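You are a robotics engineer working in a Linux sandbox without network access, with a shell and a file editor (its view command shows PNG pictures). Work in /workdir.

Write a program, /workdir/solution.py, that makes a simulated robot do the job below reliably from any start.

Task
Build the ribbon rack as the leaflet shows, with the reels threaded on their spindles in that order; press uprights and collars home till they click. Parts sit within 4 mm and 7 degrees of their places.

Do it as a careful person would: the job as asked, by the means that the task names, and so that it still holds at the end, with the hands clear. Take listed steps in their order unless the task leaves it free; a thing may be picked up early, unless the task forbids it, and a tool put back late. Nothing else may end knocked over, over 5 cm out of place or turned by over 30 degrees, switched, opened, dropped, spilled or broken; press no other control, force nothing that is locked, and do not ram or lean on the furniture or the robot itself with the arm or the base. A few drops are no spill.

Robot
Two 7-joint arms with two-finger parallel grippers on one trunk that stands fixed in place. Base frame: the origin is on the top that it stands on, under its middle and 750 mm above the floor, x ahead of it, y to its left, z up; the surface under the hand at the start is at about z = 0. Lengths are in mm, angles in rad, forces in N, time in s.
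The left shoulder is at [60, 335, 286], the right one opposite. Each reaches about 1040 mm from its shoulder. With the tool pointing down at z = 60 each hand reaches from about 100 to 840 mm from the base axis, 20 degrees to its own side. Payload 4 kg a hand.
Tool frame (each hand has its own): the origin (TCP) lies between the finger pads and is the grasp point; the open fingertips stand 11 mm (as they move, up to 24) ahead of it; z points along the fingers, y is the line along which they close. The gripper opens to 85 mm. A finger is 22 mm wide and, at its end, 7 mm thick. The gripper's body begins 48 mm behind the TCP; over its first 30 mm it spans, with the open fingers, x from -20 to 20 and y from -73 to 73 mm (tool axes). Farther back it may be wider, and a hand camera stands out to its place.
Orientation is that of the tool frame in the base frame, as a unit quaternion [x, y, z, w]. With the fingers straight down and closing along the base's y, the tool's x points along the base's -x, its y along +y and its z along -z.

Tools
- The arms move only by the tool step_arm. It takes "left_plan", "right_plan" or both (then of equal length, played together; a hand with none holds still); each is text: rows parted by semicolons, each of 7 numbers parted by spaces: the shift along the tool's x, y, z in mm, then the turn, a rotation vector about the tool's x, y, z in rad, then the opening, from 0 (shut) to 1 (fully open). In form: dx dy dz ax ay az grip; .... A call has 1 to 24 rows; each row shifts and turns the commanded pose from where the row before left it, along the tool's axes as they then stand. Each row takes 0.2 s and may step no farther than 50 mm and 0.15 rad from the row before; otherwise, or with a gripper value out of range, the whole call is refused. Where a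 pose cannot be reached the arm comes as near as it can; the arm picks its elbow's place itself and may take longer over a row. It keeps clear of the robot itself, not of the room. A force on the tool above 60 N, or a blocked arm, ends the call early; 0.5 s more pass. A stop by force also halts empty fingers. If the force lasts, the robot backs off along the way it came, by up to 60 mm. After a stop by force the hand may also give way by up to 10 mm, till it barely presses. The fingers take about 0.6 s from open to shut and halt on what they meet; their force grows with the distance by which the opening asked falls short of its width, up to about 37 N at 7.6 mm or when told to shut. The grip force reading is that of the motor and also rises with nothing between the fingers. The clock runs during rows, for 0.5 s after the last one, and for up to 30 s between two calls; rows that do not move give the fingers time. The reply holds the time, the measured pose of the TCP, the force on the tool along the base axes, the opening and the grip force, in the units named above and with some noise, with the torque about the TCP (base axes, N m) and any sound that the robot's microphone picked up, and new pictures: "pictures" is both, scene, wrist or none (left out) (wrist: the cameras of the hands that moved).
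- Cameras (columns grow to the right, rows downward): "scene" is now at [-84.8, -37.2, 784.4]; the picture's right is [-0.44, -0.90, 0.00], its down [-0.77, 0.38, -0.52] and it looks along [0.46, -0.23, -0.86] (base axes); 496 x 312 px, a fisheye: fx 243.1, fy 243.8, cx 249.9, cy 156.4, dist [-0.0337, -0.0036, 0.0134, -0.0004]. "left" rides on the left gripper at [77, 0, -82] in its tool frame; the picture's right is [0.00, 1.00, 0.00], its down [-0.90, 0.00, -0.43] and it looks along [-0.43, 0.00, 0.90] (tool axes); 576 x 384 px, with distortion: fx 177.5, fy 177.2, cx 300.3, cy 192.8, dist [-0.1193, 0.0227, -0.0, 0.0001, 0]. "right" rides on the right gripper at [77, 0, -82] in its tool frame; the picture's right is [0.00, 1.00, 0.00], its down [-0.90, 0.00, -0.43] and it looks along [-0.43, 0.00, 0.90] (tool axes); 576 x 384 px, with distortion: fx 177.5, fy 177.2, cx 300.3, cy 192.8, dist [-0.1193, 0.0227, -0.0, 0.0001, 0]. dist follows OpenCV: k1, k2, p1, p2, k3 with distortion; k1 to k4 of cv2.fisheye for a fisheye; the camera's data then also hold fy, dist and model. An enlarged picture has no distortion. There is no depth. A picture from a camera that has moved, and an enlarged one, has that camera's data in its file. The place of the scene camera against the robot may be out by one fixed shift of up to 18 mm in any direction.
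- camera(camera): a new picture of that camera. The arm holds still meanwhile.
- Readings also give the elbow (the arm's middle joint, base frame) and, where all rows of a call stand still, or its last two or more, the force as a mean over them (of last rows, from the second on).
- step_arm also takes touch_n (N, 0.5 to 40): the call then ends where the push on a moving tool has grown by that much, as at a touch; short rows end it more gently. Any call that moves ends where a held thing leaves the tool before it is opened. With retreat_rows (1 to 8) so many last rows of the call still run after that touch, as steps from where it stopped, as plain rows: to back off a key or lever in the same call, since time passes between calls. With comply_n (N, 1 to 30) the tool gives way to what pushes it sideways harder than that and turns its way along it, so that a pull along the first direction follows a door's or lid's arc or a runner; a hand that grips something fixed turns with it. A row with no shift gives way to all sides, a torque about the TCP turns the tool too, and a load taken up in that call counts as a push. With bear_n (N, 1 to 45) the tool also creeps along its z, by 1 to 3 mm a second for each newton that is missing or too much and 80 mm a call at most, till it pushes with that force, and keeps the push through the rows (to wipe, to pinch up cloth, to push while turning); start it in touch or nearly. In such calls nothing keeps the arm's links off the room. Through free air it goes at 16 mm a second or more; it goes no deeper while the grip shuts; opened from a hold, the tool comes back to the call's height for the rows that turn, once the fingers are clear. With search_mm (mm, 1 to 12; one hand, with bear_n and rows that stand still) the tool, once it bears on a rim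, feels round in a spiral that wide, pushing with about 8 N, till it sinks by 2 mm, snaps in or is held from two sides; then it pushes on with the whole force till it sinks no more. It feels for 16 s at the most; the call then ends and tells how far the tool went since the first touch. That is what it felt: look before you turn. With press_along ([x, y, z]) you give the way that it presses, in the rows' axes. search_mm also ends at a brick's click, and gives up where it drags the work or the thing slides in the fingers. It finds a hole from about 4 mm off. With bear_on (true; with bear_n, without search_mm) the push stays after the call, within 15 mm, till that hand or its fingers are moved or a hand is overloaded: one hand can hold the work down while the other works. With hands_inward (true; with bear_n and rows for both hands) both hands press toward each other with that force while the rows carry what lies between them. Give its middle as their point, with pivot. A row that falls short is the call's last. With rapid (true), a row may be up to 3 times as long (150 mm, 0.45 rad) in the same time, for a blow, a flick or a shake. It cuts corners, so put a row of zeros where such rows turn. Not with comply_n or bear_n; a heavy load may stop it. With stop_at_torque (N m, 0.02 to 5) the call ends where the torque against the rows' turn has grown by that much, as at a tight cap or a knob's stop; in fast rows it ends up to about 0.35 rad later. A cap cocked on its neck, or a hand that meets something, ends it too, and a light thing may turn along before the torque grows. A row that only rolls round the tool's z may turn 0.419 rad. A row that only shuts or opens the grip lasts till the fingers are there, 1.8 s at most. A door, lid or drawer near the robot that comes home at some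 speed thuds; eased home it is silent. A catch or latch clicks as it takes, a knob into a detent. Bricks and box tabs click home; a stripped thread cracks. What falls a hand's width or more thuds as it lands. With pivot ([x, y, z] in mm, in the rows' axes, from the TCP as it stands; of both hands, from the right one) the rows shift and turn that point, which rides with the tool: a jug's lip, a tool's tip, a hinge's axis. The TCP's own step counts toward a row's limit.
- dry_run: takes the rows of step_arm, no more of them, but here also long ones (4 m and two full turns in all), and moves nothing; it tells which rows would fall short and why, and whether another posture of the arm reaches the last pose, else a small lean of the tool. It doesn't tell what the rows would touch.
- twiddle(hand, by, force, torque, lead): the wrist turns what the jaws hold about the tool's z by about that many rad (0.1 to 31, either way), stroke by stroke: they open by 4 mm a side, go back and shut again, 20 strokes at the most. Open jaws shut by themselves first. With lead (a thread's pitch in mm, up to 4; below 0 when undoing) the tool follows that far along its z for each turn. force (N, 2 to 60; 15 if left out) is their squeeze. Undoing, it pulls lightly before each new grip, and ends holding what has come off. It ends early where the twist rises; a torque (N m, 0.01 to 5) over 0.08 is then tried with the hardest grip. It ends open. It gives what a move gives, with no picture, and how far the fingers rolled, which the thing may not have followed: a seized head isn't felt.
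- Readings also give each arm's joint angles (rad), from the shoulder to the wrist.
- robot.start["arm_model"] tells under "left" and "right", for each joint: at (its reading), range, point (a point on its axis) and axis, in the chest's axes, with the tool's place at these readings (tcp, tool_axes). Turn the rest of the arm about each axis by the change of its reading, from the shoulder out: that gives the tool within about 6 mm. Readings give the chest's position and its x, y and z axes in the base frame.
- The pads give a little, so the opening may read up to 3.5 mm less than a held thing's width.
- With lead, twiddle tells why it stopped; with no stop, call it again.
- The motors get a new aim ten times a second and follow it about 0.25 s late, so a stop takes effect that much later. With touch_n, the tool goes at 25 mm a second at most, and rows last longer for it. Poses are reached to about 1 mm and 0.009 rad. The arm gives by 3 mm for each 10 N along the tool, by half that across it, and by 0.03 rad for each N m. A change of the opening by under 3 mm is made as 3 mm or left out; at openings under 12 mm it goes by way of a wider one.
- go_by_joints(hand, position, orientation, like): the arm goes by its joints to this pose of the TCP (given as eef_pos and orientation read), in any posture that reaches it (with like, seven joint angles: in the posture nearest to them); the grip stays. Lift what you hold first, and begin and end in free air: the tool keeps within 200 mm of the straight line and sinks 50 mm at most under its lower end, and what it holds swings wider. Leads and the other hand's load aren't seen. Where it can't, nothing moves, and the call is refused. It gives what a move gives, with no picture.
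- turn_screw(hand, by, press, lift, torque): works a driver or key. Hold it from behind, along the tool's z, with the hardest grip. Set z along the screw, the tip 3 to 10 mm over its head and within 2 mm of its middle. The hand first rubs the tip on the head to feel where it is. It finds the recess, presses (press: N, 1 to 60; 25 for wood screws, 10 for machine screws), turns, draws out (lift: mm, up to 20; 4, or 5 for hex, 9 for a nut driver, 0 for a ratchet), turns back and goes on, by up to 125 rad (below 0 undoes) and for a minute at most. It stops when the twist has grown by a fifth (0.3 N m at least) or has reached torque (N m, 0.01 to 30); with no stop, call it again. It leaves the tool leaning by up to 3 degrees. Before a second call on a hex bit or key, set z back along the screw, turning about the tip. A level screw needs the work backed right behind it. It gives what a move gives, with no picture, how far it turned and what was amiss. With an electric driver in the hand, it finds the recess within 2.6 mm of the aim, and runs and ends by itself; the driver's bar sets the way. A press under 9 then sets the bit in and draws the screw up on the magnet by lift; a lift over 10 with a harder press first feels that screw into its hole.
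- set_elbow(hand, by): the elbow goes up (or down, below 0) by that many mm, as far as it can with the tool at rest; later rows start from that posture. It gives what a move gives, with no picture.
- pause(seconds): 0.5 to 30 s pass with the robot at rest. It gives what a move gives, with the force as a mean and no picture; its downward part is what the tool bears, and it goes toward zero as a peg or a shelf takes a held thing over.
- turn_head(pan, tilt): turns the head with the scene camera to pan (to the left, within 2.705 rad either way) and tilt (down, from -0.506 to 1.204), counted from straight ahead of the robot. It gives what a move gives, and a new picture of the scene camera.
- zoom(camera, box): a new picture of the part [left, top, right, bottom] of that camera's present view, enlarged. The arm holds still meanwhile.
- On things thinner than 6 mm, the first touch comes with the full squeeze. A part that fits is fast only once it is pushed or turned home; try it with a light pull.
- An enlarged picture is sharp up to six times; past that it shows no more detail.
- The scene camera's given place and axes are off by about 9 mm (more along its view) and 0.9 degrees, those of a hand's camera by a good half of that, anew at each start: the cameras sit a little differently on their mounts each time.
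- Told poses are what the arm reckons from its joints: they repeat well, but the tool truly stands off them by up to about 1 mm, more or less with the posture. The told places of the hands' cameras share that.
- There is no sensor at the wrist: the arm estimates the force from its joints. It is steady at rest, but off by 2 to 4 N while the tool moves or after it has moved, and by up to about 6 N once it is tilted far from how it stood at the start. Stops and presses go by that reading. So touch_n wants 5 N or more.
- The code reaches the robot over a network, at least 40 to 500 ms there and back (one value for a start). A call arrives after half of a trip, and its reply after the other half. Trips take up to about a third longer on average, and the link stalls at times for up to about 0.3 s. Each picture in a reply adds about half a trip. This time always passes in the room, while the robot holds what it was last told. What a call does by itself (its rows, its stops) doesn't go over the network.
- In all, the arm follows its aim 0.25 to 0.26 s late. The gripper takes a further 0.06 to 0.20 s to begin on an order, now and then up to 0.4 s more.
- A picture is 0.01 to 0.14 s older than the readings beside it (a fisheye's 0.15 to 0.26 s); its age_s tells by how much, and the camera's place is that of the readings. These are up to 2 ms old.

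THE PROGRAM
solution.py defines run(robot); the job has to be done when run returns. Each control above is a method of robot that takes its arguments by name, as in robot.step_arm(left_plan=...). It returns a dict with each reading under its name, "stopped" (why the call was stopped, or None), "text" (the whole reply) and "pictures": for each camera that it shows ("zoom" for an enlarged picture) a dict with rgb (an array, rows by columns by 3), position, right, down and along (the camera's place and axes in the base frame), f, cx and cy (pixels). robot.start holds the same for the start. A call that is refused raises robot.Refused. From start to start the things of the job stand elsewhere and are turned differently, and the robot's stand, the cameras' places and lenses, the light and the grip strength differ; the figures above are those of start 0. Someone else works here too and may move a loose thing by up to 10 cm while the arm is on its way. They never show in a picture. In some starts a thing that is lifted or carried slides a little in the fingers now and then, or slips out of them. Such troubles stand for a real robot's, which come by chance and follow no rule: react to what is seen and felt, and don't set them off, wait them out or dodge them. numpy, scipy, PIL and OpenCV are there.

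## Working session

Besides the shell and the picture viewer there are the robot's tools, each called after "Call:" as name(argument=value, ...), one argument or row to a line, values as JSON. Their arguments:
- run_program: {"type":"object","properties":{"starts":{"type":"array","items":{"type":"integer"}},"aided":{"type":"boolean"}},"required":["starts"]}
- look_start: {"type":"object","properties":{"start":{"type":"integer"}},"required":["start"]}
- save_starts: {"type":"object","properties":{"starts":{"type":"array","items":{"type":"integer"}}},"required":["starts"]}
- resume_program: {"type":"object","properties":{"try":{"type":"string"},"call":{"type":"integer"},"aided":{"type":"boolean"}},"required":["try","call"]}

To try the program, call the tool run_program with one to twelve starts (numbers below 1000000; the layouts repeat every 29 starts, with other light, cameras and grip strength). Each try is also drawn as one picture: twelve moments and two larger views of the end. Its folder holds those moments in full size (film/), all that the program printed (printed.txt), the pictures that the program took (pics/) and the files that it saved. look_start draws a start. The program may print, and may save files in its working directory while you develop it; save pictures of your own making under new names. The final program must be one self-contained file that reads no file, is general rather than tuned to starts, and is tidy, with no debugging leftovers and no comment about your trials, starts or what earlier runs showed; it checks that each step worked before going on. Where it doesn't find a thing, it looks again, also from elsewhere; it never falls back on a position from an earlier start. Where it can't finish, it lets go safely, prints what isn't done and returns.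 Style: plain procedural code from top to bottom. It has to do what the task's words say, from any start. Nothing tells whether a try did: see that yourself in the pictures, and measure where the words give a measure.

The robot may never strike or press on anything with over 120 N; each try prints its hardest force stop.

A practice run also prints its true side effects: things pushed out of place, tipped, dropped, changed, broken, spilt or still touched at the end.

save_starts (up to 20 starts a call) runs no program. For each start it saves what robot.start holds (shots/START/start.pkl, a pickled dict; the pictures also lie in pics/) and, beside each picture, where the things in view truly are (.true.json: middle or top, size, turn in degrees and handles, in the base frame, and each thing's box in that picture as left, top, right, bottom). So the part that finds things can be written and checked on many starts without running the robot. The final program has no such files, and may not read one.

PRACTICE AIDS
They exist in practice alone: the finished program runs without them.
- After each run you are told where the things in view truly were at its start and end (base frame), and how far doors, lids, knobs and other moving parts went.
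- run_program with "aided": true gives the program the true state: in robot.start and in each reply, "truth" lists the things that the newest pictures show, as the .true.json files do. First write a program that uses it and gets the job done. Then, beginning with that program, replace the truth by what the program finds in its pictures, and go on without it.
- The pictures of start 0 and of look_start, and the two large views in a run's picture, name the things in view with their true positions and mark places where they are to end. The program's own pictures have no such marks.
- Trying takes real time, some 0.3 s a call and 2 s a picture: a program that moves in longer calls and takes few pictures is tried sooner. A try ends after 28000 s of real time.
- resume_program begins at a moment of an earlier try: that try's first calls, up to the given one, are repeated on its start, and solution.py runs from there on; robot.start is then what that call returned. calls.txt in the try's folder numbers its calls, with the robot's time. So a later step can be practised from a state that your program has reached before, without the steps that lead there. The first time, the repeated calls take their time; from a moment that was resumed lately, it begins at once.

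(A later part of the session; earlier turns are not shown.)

```bash
cd /workdir; wc -l src/*.py; cat src/a_shapes.py src/b_motion.py
```

```text
  379 src/a_shapes.py
  230 src/b_motion.py
  298 src/c_vision.py
  105 src/d_look.py
  116 src/da_survey.py
  180 src/db_search.py
  152 src/e_handle.py
  333 src/f_steps.py
  106 src/g_main.py
   83 src/z_dev.py
 1982 total
"""Builds the ribbon rack of the leaflet.

Every part has a model (convex pieces and edges). The hand cameras find the parts, the models are fitted
to the pictures, and grips and paths are chosen so that hand and arm keep clear of all that is known.
Lengths are in mm. Poses are 4 x 4 matrices in the base frame. Round parts have their axis along z.
"""
from functools import lru_cache
from itertools import product

import cv2
import numpy as np
from scipy.ndimage import maximum_filter
from scipy.optimize import least_squares, linprog
from scipy.spatial import ConvexHull
from scipy.spatial.transform import Rotation

# The leaflet. Rack axes: x to the right as seen from the brass rule, y to the back, z up.
UPPER_REELS = ('red', 'orange', 'yellow', 'green', 'blue')      # from the flange on, which lies to the left
LOWER_REELS = ('purple', 'pink', 'white', 'teal')
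ROLLS = {'upper roll': UPPER_REELS, 'lower roll': LOWER_REELS}
COLOURS = {'red': (358, 0.63, 0.7), 'orange': (26, 0.72, 0.8), 'yellow': (48, 0.63, 0.88), 'green': (106, 0.39, 0.55),
           'blue': (220, 0.5, 0.62), 'purple': (283, 0.4, 0.6), 'pink': (350, 0.31, 0.88), 'white': (40, 0.06, 0.9),
           'teal': (173, 0.48, 0.56), 'collar': (35, 0.1, 0.3), 'spindle': (35, 0.42, 0.78), 'bar': (40, 0.68, 0.56)}
BASE_TOP, SLOT_X, SLOT_Y = 24.0, 65.8, 3.15
UPPER_NOTCH, LOWER_NOTCH, BAR_NOTCH = (51.0, 94.8), (-11.7, 44.8), (-58.5, 25.8)    # (y, z) of the axes
FLANGE_LOW, FLANGE_HIGH, SHOULDER, SPINDLE_TIP = 16.0, 21.0, 123.3, 149.0           # along the spindle

# The parts tray: two slots with the uprights, a stand with a hole for each spindle, and a cradle for the bar.
MAT_TOP, HOLDER_TOP, STAND_TOP = 8.0, 21.0, 25.0
HOLDER_SLOTS = ((-35.0, 57.0), (-95.0, 57.0))
STAND_HOLES = ((35.0, 60.0), (95.0, 60.0))
CRADLE = (0.0, -110.0, 24.0)

UPRIGHT_OUTLINE = (
    (-75, 0), (-75, 34.3), (-71.8, 39.2), (-66.3, 39.2), (-63.2, 34.3), (-63.2, 21.8), (-53.8, 21.8),
    (-53.8, 34.3), (-50.3, 39.2), (-45.3, 39.2), (-24.6, 58), (-19.4, 58), (-16.3, 53), (-16.3, 40.8),
    (-7.1, 40.8), (-7.1, 53), (-3.7, 58), (1.3, 58), (38.2, 108), (43.1, 108), (46.3, 103), (46.3, 90.8),
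    (55.6, 90.8), (55.6, 103), (58.9, 108), (63.9, 108), (75, 93.4), (75, 0), (53.1, 0), (53.1, -12),
    (-46.9, -12), (-46.9, 0))

WORK_AREA = np.array(((20.0, -680.0), (820.0, 680.0)))
SPARE_OPENING, TIGHT_OPENING, LIFT, HIGH = 12.0, 5.0, 30.0, 345.0
GOOD_FIT = 0.65     # the share of a part's edges that a picture has to bear out

X, Y, Z = np.eye(3)
STATE = {}      # the robot, its last reply and its arm model
HANDS = {}      # for each hand: commanded pose, opening, held part, camera correction
PARTS = {}      # for each part found: name, shape, pose, and the part that it sits in
LOST = {}       # the parts that have to be looked for


class Trouble(Exception):
    """A step did not work out."""


class NoWay(Trouble):
    """No grip gets a part to its place from where it lies."""


# ---------------------------------------------------------------- poses

def turn(vector):
    return cv2.Rodrigues(np.array(vector, float))[0]


def turn_of(matrix):
    return Rotation.from_matrix(matrix).as_rotvec()


def pose(place=(0, 0, 0), axes=None):
    result = np.eye(4)
    result[:3, 3] = place
    if axes is not None:
        result[:3, :3] = axes
    return result


def spun(axis, degrees):
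    return pose(axes=turn(np.radians(degrees) * np.asarray(axis)))


def inverse(frame):
    return pose(-frame[:3, 3] @ frame[:3, :3], frame[:3, :3].T)


def placed(frame, points):
    return np.asarray(points, float) @ frame[:3, :3].T + frame[:3, 3]


def shifted(frame, by):
    return pose(by) @ frame


def unit(vector):
    return vector / (np.linalg.norm(vector, axis=-1, keepdims=True) + 1e-12)


def angle_between(a, b):
    return np.degrees(np.arccos(np.clip(unit(a) @ unit(b), -1, 1)))


def pointed(frame, axis):
    """The frame, turned the shortest way till its z lies along axis."""
    about = np.cross(frame[:3, 2], unit(axis))
    angle = np.arctan2(np.linalg.norm(about), frame[:3, 2] @ unit(axis))
    return pose(frame[:3, 3], turn(angle * unit(about + 1e-9 * frame[:3, 0])) @ frame[:3, :3])


def gap(a, b):
    """Distance and angle (degrees) between two poses."""
    return np.linalg.norm(a[:3, 3] - b[:3, 3]), np.degrees(np.linalg.norm(turn_of(a[:3, :3].T @ b[:3, :3])))


def yaw_of(frame):
    return np.degrees(np.arctan2(frame[1, 0], frame[0, 0]))


def downward(yaw, pitch=0, roll=0):
    """Fingers down; at yaw 0 the camera is on the robot's side, and pitch swings the fingers towards it."""
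    return spun(Z, yaw) @ spun(Y, 180 + pitch) @ spun(X, roll)


# ---------------------------------------------------------------- shapes

def block(x0, x1, y0, y1, z0, z1):
    return np.array([(x, y, z) for x in (x0, x1) for y in (y0, y1) for z in (z0, z1)], float)


def slab(outline, half):
    return np.array([(x, y, z) for x in (-half, half) for y, z in outline], float)


def ring(radius, z, count, middle=(0, 0)):
    """Edge samples of a circle: rows of place and direction."""
    t = np.arange(count) * 2 * np.pi / count
    return np.c_[middle[0] + radius * np.cos(t), middle[1] + radius * np.sin(t), z + 0 * t, -np.sin(t), np.cos(t), 0 * t]


def drum(radius, z0, z1):
    return np.vstack([ring(radius, z, 16)[:, :3] for z in (z0, z1)])


def line(a, b, spacing=5.0, margin=1.5):
    """Edge samples of a straight edge."""
    a, b = np.array(a, float), np.array(b, float)
    length = np.linalg.norm(b - a)
    count = max(1, round((length - 2 * margin) / spacing))
    along = margin + (np.arange(count) + 0.5) * (length - 2 * margin) / count
    return np.c_[a + along[:, None] * unit(b - a), np.tile(unit(b - a), (count, 1))]


def rectangle(x0, x1, y0, y1, z, spacing=5.0, margin=1.5):
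    corners = ((x0, y0, z), (x1, y0, z), (x1, y1, z), (x0, y1, z))
    return np.vstack([line(corners[i - 1], corners[i], spacing, margin) for i in range(4)])


def skin_of(corners, spacing):
    """Points spread over the surface of a convex piece."""
    points = []
    for a, b, c in corners[ConvexHull(corners).simplices]:
        n = int(max(np.linalg.norm(b - a), np.linalg.norm(c - a), np.linalg.norm(c - b)) / spacing * 1.5) + 1
        points += [a + (b - a) * i / n + (c - a) * j / n for i in range(n + 1) for j in range(n + 1 - i)]
    points = np.vstack([corners, points])
    return points[np.unique(np.round(points / spacing), axis=0, return_index=True)[1]]


def make_shape(pieces, edges=(), rods=(), spacing=5.0):
    """A shape: convex pieces as planes, points on its skin, sharp edges, and rods (radius, z0, z1) with outlines."""
    faces = [np.unique(np.round(ConvexHull(piece).equations, 5), axis=0) for piece in pieces]
    most = max(len(f) for f in faces)
    corners = np.vstack(pieces)
    return {'planes': np.array([np.vstack([f, np.repeat(f[:1], most - len(f), 0)]) for f in faces]),
            'skin': np.vstack([skin_of(piece, spacing) for piece in pieces]) if spacing else corners,
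            'edges': np.vstack([np.zeros((0, 6)), *edges]), 'rods': rods, 'pieces': pieces,
            'low': corners.min(0), 'high': corners.max(0)}


def turned_shape(rods, rings):
    return make_shape([drum(*rod) for rod in rods], [ring(*r) for r in rings], [rod for rod in rods if rod[0] < 20])


def reel_width(colour):
    return 20.0 if colour in UPPER_REELS else 25.0


def reel_seat(colour):
    """Where a reel belongs along its spindle."""
    reels = UPPER_REELS if colour in UPPER_REELS else LOWER_REELS
    return pose((0, 0, FLANGE_HIGH + (reels.index(colour) + 0.5) * reel_width(colour)))


def upright_seats():
    return [pose((x, 0, BASE_TOP)) for x in (-SLOT_X, SLOT_X)]


def stand_seats():
    return [pose((*hole, STAND_TOP - FLANGE_LOW)) for hole in STAND_HOLES]


def notch_seat(notch, middle):
    """Where a rod belongs in the rack: its axis points to the right, and this far along it is the rack's middle."""
    return pose((-middle, notch[0], BASE_TOP + notch[1])) @ spun(Y, 90)


@lru_cache(maxsize=None)
def shape_of(kind):
    if kind == 'base':
        slots = [rectangle(x - 6.6, x + 6.6, SLOT_Y - 50.5, SLOT_Y + 50.5, BASE_TOP, 4) for x in (-SLOT_X, SLOT_X)]
        rule = line((-80, -76.8, BASE_TOP + 0.3), (80, -76.8, BASE_TOP + 0.3), 6)
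        return make_shape([block(-92, 92, -88.2, 88.2, 0, BASE_TOP)],
                          [rectangle(-91.9, 91.9, -88.2, 88.2, BASE_TOP, 6, 8), *slots, rule], spacing=0)
    if kind == 'upright':
        o = UPRIGHT_OUTLINE
        pieces = [o[0:5] + ((-63.2, 0),), ((-63.2, 0), o[5], o[6], (-53.8, 0)),
                  ((-53.8, 0), *o[7:10], (-45.3, 0)), ((-45.3, 0), *o[9:13], (-16.3, 0)),
                  ((-16.3, 0), o[13], o[14], (-7.1, 0)), ((-7.1, 0), *o[15:18], (1.3, 0)),
                  ((1.3, 0), *o[17:21], (46.3, 0)), ((46.3, 0), o[21], o[22], (55.6, 0)),
                  ((55.6, 0), *o[23:28]), o[28:]]
        edges = [line((x, *o[i - 1]), (x, *o[i]), 5, 1) for x in (-6, 6) for i in range(len(o))]
        edges += [line((-6, *corner), (6, *corner), 2.5, 1) for corner in o[:28]]
        return make_shape([slab(piece, 6) for piece in pieces], edges, spacing=6)
    if kind == 'tray':
        cradles = [piece for x in (-50, 50) for piece in (block(x - 5, x + 5, -125, -95, 0, 20),
                                                          block(x - 5, x + 5, -120, -114.5, 0, 29),
                                                          block(x - 5, x + 5, -105.5, -100, 0, 29))]
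        return make_shape([block(-125, 125, -140, 140, 0, MAT_TOP), block(15, 115, 40, 80, 0, STAND_TOP),
                           block(-117, -13, -5, 125, 0, HOLDER_TOP), *cradles],
                          [rectangle(-125, 125, -140, 140, MAT_TOP, 10), rectangle(15, 115, 40, 80, STAND_TOP, 4),
                           *[ring(4.3, STAND_TOP, 14, hole) for hole in STAND_HOLES]], spacing=0)
    if kind == 'mat':
        return make_shape([block(-125, 125, -125, 125, 0, MAT_TOP)], [rectangle(-125, 125, -125, 125, MAT_TOP, 8)], spacing=0)
    if kind == 'leaflet':
        sides = [line((x, 0, 2), (x, 148, 262), 10) for x in (-211, 211)]
        return make_shape([slab(((-1, 0), (148, 262), (156, 262), (186, 0)), 211)],
                          [line((-211, 0, 2), (211, 0, 2), 10), *sides], spacing=0)
    if kind == 'spindle':
        return turned_shape(((4, 0, FLANGE_LOW), (16, FLANGE_LOW, FLANGE_HIGH), (5, FLANGE_HIGH, SHOULDER),
                             (4, SHOULDER, SPINDLE_TIP)),
                            ((3.5, 0, 14), (15.4, FLANGE_LOW, 32), (15.4, FLANGE_HIGH, 32),
                             (4, SPINDLE_TIP - 0.7, 18), (3.3, SPINDLE_TIP, 14)))
    if kind == 'bar':
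        return turned_shape(((7.6, -84, -75), (4, -75, 75), (7.6, 75, 84)),
                            [(7.3, z, 20) for z in (-84, -75, 75, 84)])
    if kind == 'collar':
        return turned_shape(((15.85, -5, 5),), [(r, z, n) for z in (-5, 5) for r, n in ((15.8, 36), (4.9, 16))])
    if kind == 'rack':
        members = [(shape_of('base'), np.zeros(3))] + [(shape_of('upright'), seat[:3, 3]) for seat in upright_seats()]
        return make_shape([piece + shift for shape, shift in members for piece in shape['pieces']],
                          [shape['edges'] + np.r_[shift, 0, 0, 0] for shape, shift in members], spacing=6)
    if kind in ROLLS:
        joints = np.linspace(FLANGE_HIGH + 2, SHOULDER - 0.3, len(ROLLS[kind]) + 1)
        return turned_shape(((4, 0, FLANGE_LOW), (16, FLANGE_LOW, FLANGE_HIGH), (27.2, joints[0], joints[-1]),
                             (15.85, SHOULDER, SHOULDER + 10), (4, SHOULDER + 10, SPINDLE_TIP)),
                            ((3.5, 0, 14), (15.4, FLANGE_LOW, 32), (15.4, FLANGE_HIGH, 32), *[(27, z, 40) for z in joints],
                             (15.8, SHOULDER, 36), (15.8, SHOULDER + 10, 36), (4, SPINDLE_TIP - 0.7, 18)))
    half = reel_width(kind) / 2
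    return turned_shape(((27.2, -half, half),), [(r, z, n) for z in (-half, half) for r, n in ((27, 48), (11, 24), (5.9, 16))])


def fingertip(opening):
    """How far the fingertips stand ahead of the TCP."""
    return np.sqrt(57.5 ** 2 - (opening / 2 - 5.7) ** 2) - 33.5


@lru_cache(maxsize=None)
def hand_shape(opening):
    tip, half = fingertip(opening), opening / 2
    swing = np.arcsin(37 / 57.5) - np.arcsin((half - 5.7) / 57.5) - 0.12
    crank_y, crank_z = 30.6 + 31.7 * np.cos(swing), 31.7 * np.sin(swing) - 89
    pieces = []
    for side in ((1, 1, 1), (1, -1, 1)):
        pieces += [block(-11, 11, half, half + 7.5, tip - 38, tip) * side,
                   slab(((half + 7, tip - 6), (half + 12, tip - 6), (half + 14.5, tip - 13), (half + 14.5, tip - 40),
                         (half + 7, tip - 40)), 10) * side,
                   slab(((half + 1, tip - 38), (half + 14.5, tip - 38), (half + 29, tip - 45), (half + 33, tip - 51),
                         (crank_y + 7, crank_z), (crank_y + 2, crank_z - 7), (30, -98), (7, -86)), 19.5) * side]
    camera = np.array([(x, y, z) for y in (-14, 14) for x, z in ((64, -91), (85, -81), (99, -110), (76, -121))], float)
    pieces += [block(-20, 20, -24, 24, -98, -48), drum(38, -200, -96), camera, block(30, 72, -8, 8, -130, -105),
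               block(30, 79, -47, 47, -182, -129), block(-55, -30, -14, 14, -127, -81)]
    return make_shape(pieces, spacing=6)


def new_part(name, kind, frame, on=None):
    return {'name': name, 'kind': kind, 'shape': shape_of(kind), 'pose': frame, 'on': on, 'doubts': 0}


def add_part(name, kind, frame, on=None):
    PARTS[name] = new_part(name, kind, frame, on)
    return PARTS[name]


def release(part, on):
    part.pop('hand', None)
    part.pop('in_hand', None)
    part['on'] = on


def lose(part):
    LOST[part['name']] = PARTS.pop(part['name'], part)
    release(part, None)


def find(part, frame, on):
    PARTS[part['name']] = LOST.pop(part['name'])
    part.update(pose=frame, on=on, doubts=0)


def move_part(part, frame):
    """Gives the part a new pose, and takes along what sits in it."""
    for other in PARTS.values():
        if other['on'] is part:
            move_part(other, frame @ inverse(part['pose']) @ other['pose'])
    part['pose'] = frame


def middle_of(shape):
    return (shape['low'] + shape['high']) / 2


def is_small(part):
    return part['kind'] not in ('base', 'rack', 'tray', 'mat', 'leaflet')


def is_disc(part):
    return part['kind'] in ('collar', *UPPER_REELS, *LOWER_REELS)


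def centre_of(part):
    return placed(part['pose'], middle_of(part['shape']))


def is_flat(part):
    """Whether this is an upright that lies on its face or has been taken up so, by its edges."""
    if part['kind'] != 'upright':
        return False
    return abs(part['in_hand'][1, 0]) < 0.7 if 'in_hand' in part else abs(part['pose'][2, 0]) > 0.7


def grip_width(part):
    return {'upright': 70.0 if is_flat(part) else 12.0, 'spindle': 10.0, 'bar': 8.0, 'collar': 31.5}.get(part['kind'], 54.0)


def distances_to(part, points, reach=5.0):
    """The distance from each point to the part, as far as reach; below zero inside it."""
    shape, planes = part['shape'], part['shape']['planes']
    local = placed(inverse(part['pose']), points)
    close = ((local > shape['low'] - reach) & (local < shape['high'] + reach)).all(1)
    distances = np.full(len(local), float(reach))
    distances[close] = (planes[..., :3] @ local[close].T + planes[..., 3:]).max(1).min(0)
    return distances


def distance_to(part, points, reach=25.0):
    return distances_to(part, points, reach).min(initial=reach)


def ground_under(points):
    """The height of the top that lies under each point: table, mat, tray or base."""
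    heights = np.zeros(len(points))
    for part in PARTS.values():
        if not is_small(part) and part['kind'] != 'leaflet':
            local = placed(inverse(part['pose']), points)[:, :2]
            for piece in part['shape']['pieces']:
                over = ((local > piece.min(0)[:2]) & (local < piece.max(0)[:2])).all(1)
                heights[over] = np.maximum(heights[over], piece[:, 2].max())
    return heights


def hidden_by(shape, frame, points, eye, grow):
    """Which of the points the shape, grown by so much, hides from the eye."""
    planes, local = shape['planes'], inverse(frame)
    near = planes[..., :3] @ placed(local, points).T + planes[..., 3:] - grow
    far = planes[..., :3] @ placed(local, eye)[:, None] + planes[..., 3:] - grow
    cross = near / np.where(np.abs(near - far) < 1e-9, 1e-9, near - far)
    enter = np.where(near > 0, np.where(far > 0, 2, cross), 0).max(1)
    leave = np.where((far > 0) & (near <= 0), cross, 1).min(1)
    return (enter < leave).any(0)


# ---------------------------------------------------------------- the arms

def reading(hand, what):
    return np.array(STATE['reply'][f'{hand}_{what}'], float)


def tool_pose(hand):
    return pose(reading(hand, 'eef_pos'), Rotation.from_quat(reading(hand, 'orientation')).as_matrix())


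def other_hand(hand):
    return 'left' if hand == 'right' else 'right'


def arm_at(hand, joints):
    """Tool pose, Jacobian and the joints' places for these joint angles."""
    model = STATE['arms'][hand]
    axes, shift, points, lines = np.eye(3), STATE['chest'], np.empty((7, 3)), np.empty((7, 3))
    for i, angle in enumerate(joints - model['at']):
        points[i], lines[i] = axes @ model['point'][i] + shift, axes @ model['axis'][i]
        axes = axes @ turn(model['axis'][i] * angle)
        shift = points[i] - axes @ model['point'][i]
    tool = pose(axes @ model['tcp'] + shift, axes @ model['tool_axes'].T)
    return tool, np.vstack([np.cross(lines, tool[:3, 3] - points).T, 300 * lines.T]), points


def follow(hand, joints, path):
    """The joint angles at the end of the path, taking least steps as the arm does; None where it would fall short."""
    low, high = STATE['arms'][hand]['range'].T
    spare = np.array([0.1, 0.1, 0.1, 0.2, 0.1, 0.05, 0.08])
    low, high = np.minimum(low + spare, joints - 0.01), np.maximum(high - spare, joints + 0.01)
    for goal in path:
        for _ in range(8):
            tool, jacobian, points = arm_at(hand, joints)
            error = np.r_[goal[:3, 3] - tool[:3, 3], 300 * cv2.Rodrigues(goal[:3, :3] @ tool[:3, :3].T)[0].ravel()]
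            if np.linalg.norm(error) < 3:
                break
            step = jacobian.T @ np.linalg.solve(jacobian @ jacobian.T + 4 * np.eye(6), error)
            joints = joints + step * min(1, 0.2 / np.abs(step).max())
        else:
            return None
        if (joints < low).any() or (joints > high).any() or not links_clear(hand, points):
            return None
    return joints


def links_clear(hand, points):
    """Whether upper arm, forearm and wrist keep off the table, the tall things and the trunk."""
    t = np.linspace(0, 1, 8)[:, None]
    links = np.vstack([points[a] + t * (points[b] - points[a]) for a, b in ((2, 3), (3, 5), (5, 6))])
    if links[:, 2].min() < 110 or np.hypot(links[:, 0] + 40, links[:, 1]).min() < 170:
        return False
    low = links[links[:, 2] < 340]
    return not len(low) or all(distance_to(part, low, 70) > 58 for part in PARTS.values()
                               if part['shape']['high'][2] > 100 and 'hand' not in part)


def between(start, goal, step=20.0, degrees=6.0, round_turns=0):
    """Poses from start (left out) to goal on a straight line; round_turns adds whole turns about the tool's z."""
    swung = pointed(start, goal[:3, 2])
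    swing = turn_of(swung[:3, :3] @ start[:3, :3].T)
    roll = np.radians(yaw_of(inverse(swung) @ goal)) + 2 * np.pi * round_turns
    way = goal[:3, 3] - start[:3, 3]
    count = int(max(np.linalg.norm(way) / step, np.degrees(np.hypot(roll, np.linalg.norm(swing))) / degrees)) + 1
    return [pose(start[:3, 3] + way * t, turn(swing * t) @ start[:3, :3] @ turn(roll * t * Z))
            for t in np.arange(1, count + 1) / count]


def clearance(path, opening, load=None, ignore=(), enough=25.0):
    """Least distance of the hand, and of a load (shape, pose in the tool), to the table and the parts on a path.

    Fingertips have to come close to what they pick from, so room above the table and the mats counts fourfold.
    """
    skin = hand_shape(round(opening))['skin']
    if load is not None:
        skin = np.vstack([skin, placed(load[1], load[0]['skin'])])
    path = np.array(path)
    points = (skin @ path[:, :3, :3].transpose(0, 2, 1) + path[:, None, :3, 3]).reshape(-1, 3)
    least = min(enough, 4 * points[:, 2].min())
    for part in PARTS.values():
        if least > 0 and part['name'] not in ignore and 'hand' not in part:
            corners = outline_of(part)
            close = points[points[:, 2] < corners[:, 2].max() + least]
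            close = close[((close[:, :2] > corners[:, :2].min(0) - least) & (close[:, :2] < corners[:, :2].max(0) + least)).all(1)]
            least = min(least, distance_to(part, close, least) * (4 if part['kind'] in ('mat', 'tray') else 1))
    return least


def load_of(hand):
    part = HANDS[hand]['held']
    return None if part is None else (part['shape'], part['in_hand'])


def grips(hand, part):
    return abs(reading(hand, 'gripper_width') + 1.5 - grip_width(part)) < 4.5


def take_reply(reply):
    STATE['reply'] = reply
    for hand, state in HANDS.items():
        if state['held'] is not None:
            state['held']['pose'] = tool_pose(hand) @ state['held']['in_hand']
    if any(line.startswith('heard') and ('snap' in line or 'click' in line) for line in reply['text'].splitlines()):
        STATE['clicks'] += 1
    return reply['stopped']


def play(hand, path, **options):
    """Runs the poses as rows. Returns why it was stopped, or None."""
    state = HANDS[hand]
    size = -(-len(path) // -(-len(path) // 24))
    for first in range(0, len(path), size):
        start, rows = state['aim'], []
        for frame in path[first:first + size]:
            step = move_between(state['aim'], frame).reshape(2, 3) @ state['axes']
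            rows.append(' '.join(f'{v:.5f}' for v in (*step.ravel(), state['grip'])))
            state['aim'], state['axes'] = frame, state['axes'] @ turn(step[1])
        stopped = take_reply(STATE['robot'].step_arm(**{f'{hand}_plan': ';'.join(rows)}, **options))
        if stopped and 'touch_n' in options:
            way = unit(state['aim'][:3, 3] - start[:3, 3])
            state['aim'] = shifted(state['aim'], way * (way @ (reading(hand, 'eef_pos') - state['aim'][:3, 3])))
        elif stopped or 'out of reach' in STATE['reply']['text']:
            state['aim'], state['axes'], stopped = tool_pose(hand), tool_pose(hand)[:3, :3], stopped or 'out of reach'
        part = state['held']
        if part is not None and state['grip'] == 0 and not grips(hand, part):
            state['held'] = None
            lose(part)
            raise Trouble(f"the {part['name']} slipped out")
        if stopped and 'held thing left' in stopped:
            return play(hand, between(state['aim'], path[-1]), **options)
        if stopped:
            return stopped
    return None


def wait(hand, rows=1):
    play(hand, [HANDS[hand]['aim']] * rows)


def set_opening(hand, opening):
    HANDS[hand]['grip'] = min(1.0, opening / 85)
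    wait(hand, 3)
    return float(reading(hand, 'gripper_width'))


def go_straight(hand, goal, step=20.0):
    stopped = play(hand, between(HANDS[hand]['aim'], goal, step))
    if stopped:
        raise Trouble(f'the {hand} hand was stopped: {stopped}')


def rise(hand, by):
    """Goes straight up, as far as it can."""
    if by > 1:
        play(hand, between(HANDS[hand]['aim'], shifted(HANDS[hand]['aim'], by * Z)))


def go_exactly(hand, goal):
    """Goes straight to the goal, and makes up for what the arm falls short by."""
    go_straight(hand, goal)
    if gap(tool_pose(hand), goal)[0] > 0.7:
        HANDS[hand]['aim'] = tool_pose(hand)
        go_straight(hand, goal)


def feel_to(hand, goal, force=6.0, step=3.0):
    """Goes straight to the goal, or till the tool touches. Returns how much of the way is left."""
    way = unit(goal[:3, 3] - HANDS[hand]['aim'][:3, 3])
    step = max(step, min(10.0, gap(HANDS[hand]['aim'], goal)[0] / 23))
    play(hand, between(HANDS[hand]['aim'], goal, step), touch_n=force)
    return way @ (goal[:3, 3] - reading(hand, 'eef_pos'))


def route(hand, joints, start, goal, opening, load):
    """A low free path up, across and down from start to goal, and the joint angles there; or None."""
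    at_ends = clearance([start, goal], opening, load)
    lowest = max(start[2, 3], goal[2, 3])
    for round_turns in (0, 1, -1):
        if len(between(start, goal, 1e3, 10, round_turns)) > 38:
            continue
        for height in [None, *np.arange(lowest, max(lowest, 380) + 1, 25)]:
            first, second = (frame if height is None else shifted(frame, (height - frame[2, 3]) * Z) for frame in (start, goal))
            across = between(first, second, 28, 7.5, round_turns)
            needed = min(16, at_ends - 0.5) if len(across) < 4 else 16
            if all(clearance(across[i::4], opening, load) > needed for i in range(min(4, len(across)))):
                path = [*between(start, first), *across, *between(second, goal)]
                path = [frame for before, frame in zip([start] + path, path) if max(gap(before, frame)) > 1e-3] or [goal]
                arrival = follow(hand, joints, path)
                if arrival is not None and clearance(path, opening, load) > min(5, at_ends - 1):
                    return path, arrival
                if arrival is None and (height is not None and height > lowest + 60):
                    break
    return None


def opening_now(hand):
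    state = HANDS[hand]
    return float(reading(hand, 'gripper_width')) if state['held'] is not None else 85 * state['grip']


def travel(hand, goal):
    """Goes to the goal through free air. Returns False, without moving, where there is no way."""
    state = HANDS[hand]
    found = route(hand, reading(hand, 'joint angles'), state['aim'], goal, opening_now(hand), load_of(hand))
    if found is None:
        return False
    stopped = play(hand, found[0])
    if stopped:
        raise Trouble(f'the {hand} hand was stopped: {stopped}')
    if gap(tool_pose(hand), goal)[0] > 1.2 or gap(tool_pose(hand), goal)[1] > 0.5:
        state['aim'] = tool_pose(hand)
        go_straight(hand, goal)
    return True


def park(hand):
    """Takes the hand aside, and gives the arm its usual posture again: elbow up and a little out."""
    state, side = HANDS[hand], 1 if hand == 'left' else -1
    goal = shifted(downward(side * 90), (440, side * 560, HIGH))
    if gap(state['aim'], goal)[0] < 5 or state['held'] is not None:
        return
    if not travel(hand, goal) and not travel(hand, pointed(pose(goal[:3, 3], state['aim'][:3, :3]), -Z)):
        rise(hand, HIGH - state['aim'][2, 3])
    stopped = take_reply(STATE['robot'].go_by_joints(
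        hand=hand, position=goal[:3, 3].tolist(), orientation=Rotation.from_matrix(goal[:3, :3]).as_quat().tolist(),
        like=[-1.15, 0.5, -0.85, 1.4, 0.38, 1.48, 1.75]))
    state['aim'] = tool_pose(hand) if stopped else goal
    state['axes'] = state['aim'][:3, :3]
    if stopped:
        raise Trouble(f'the {hand} arm was stopped: {stopped}')
```

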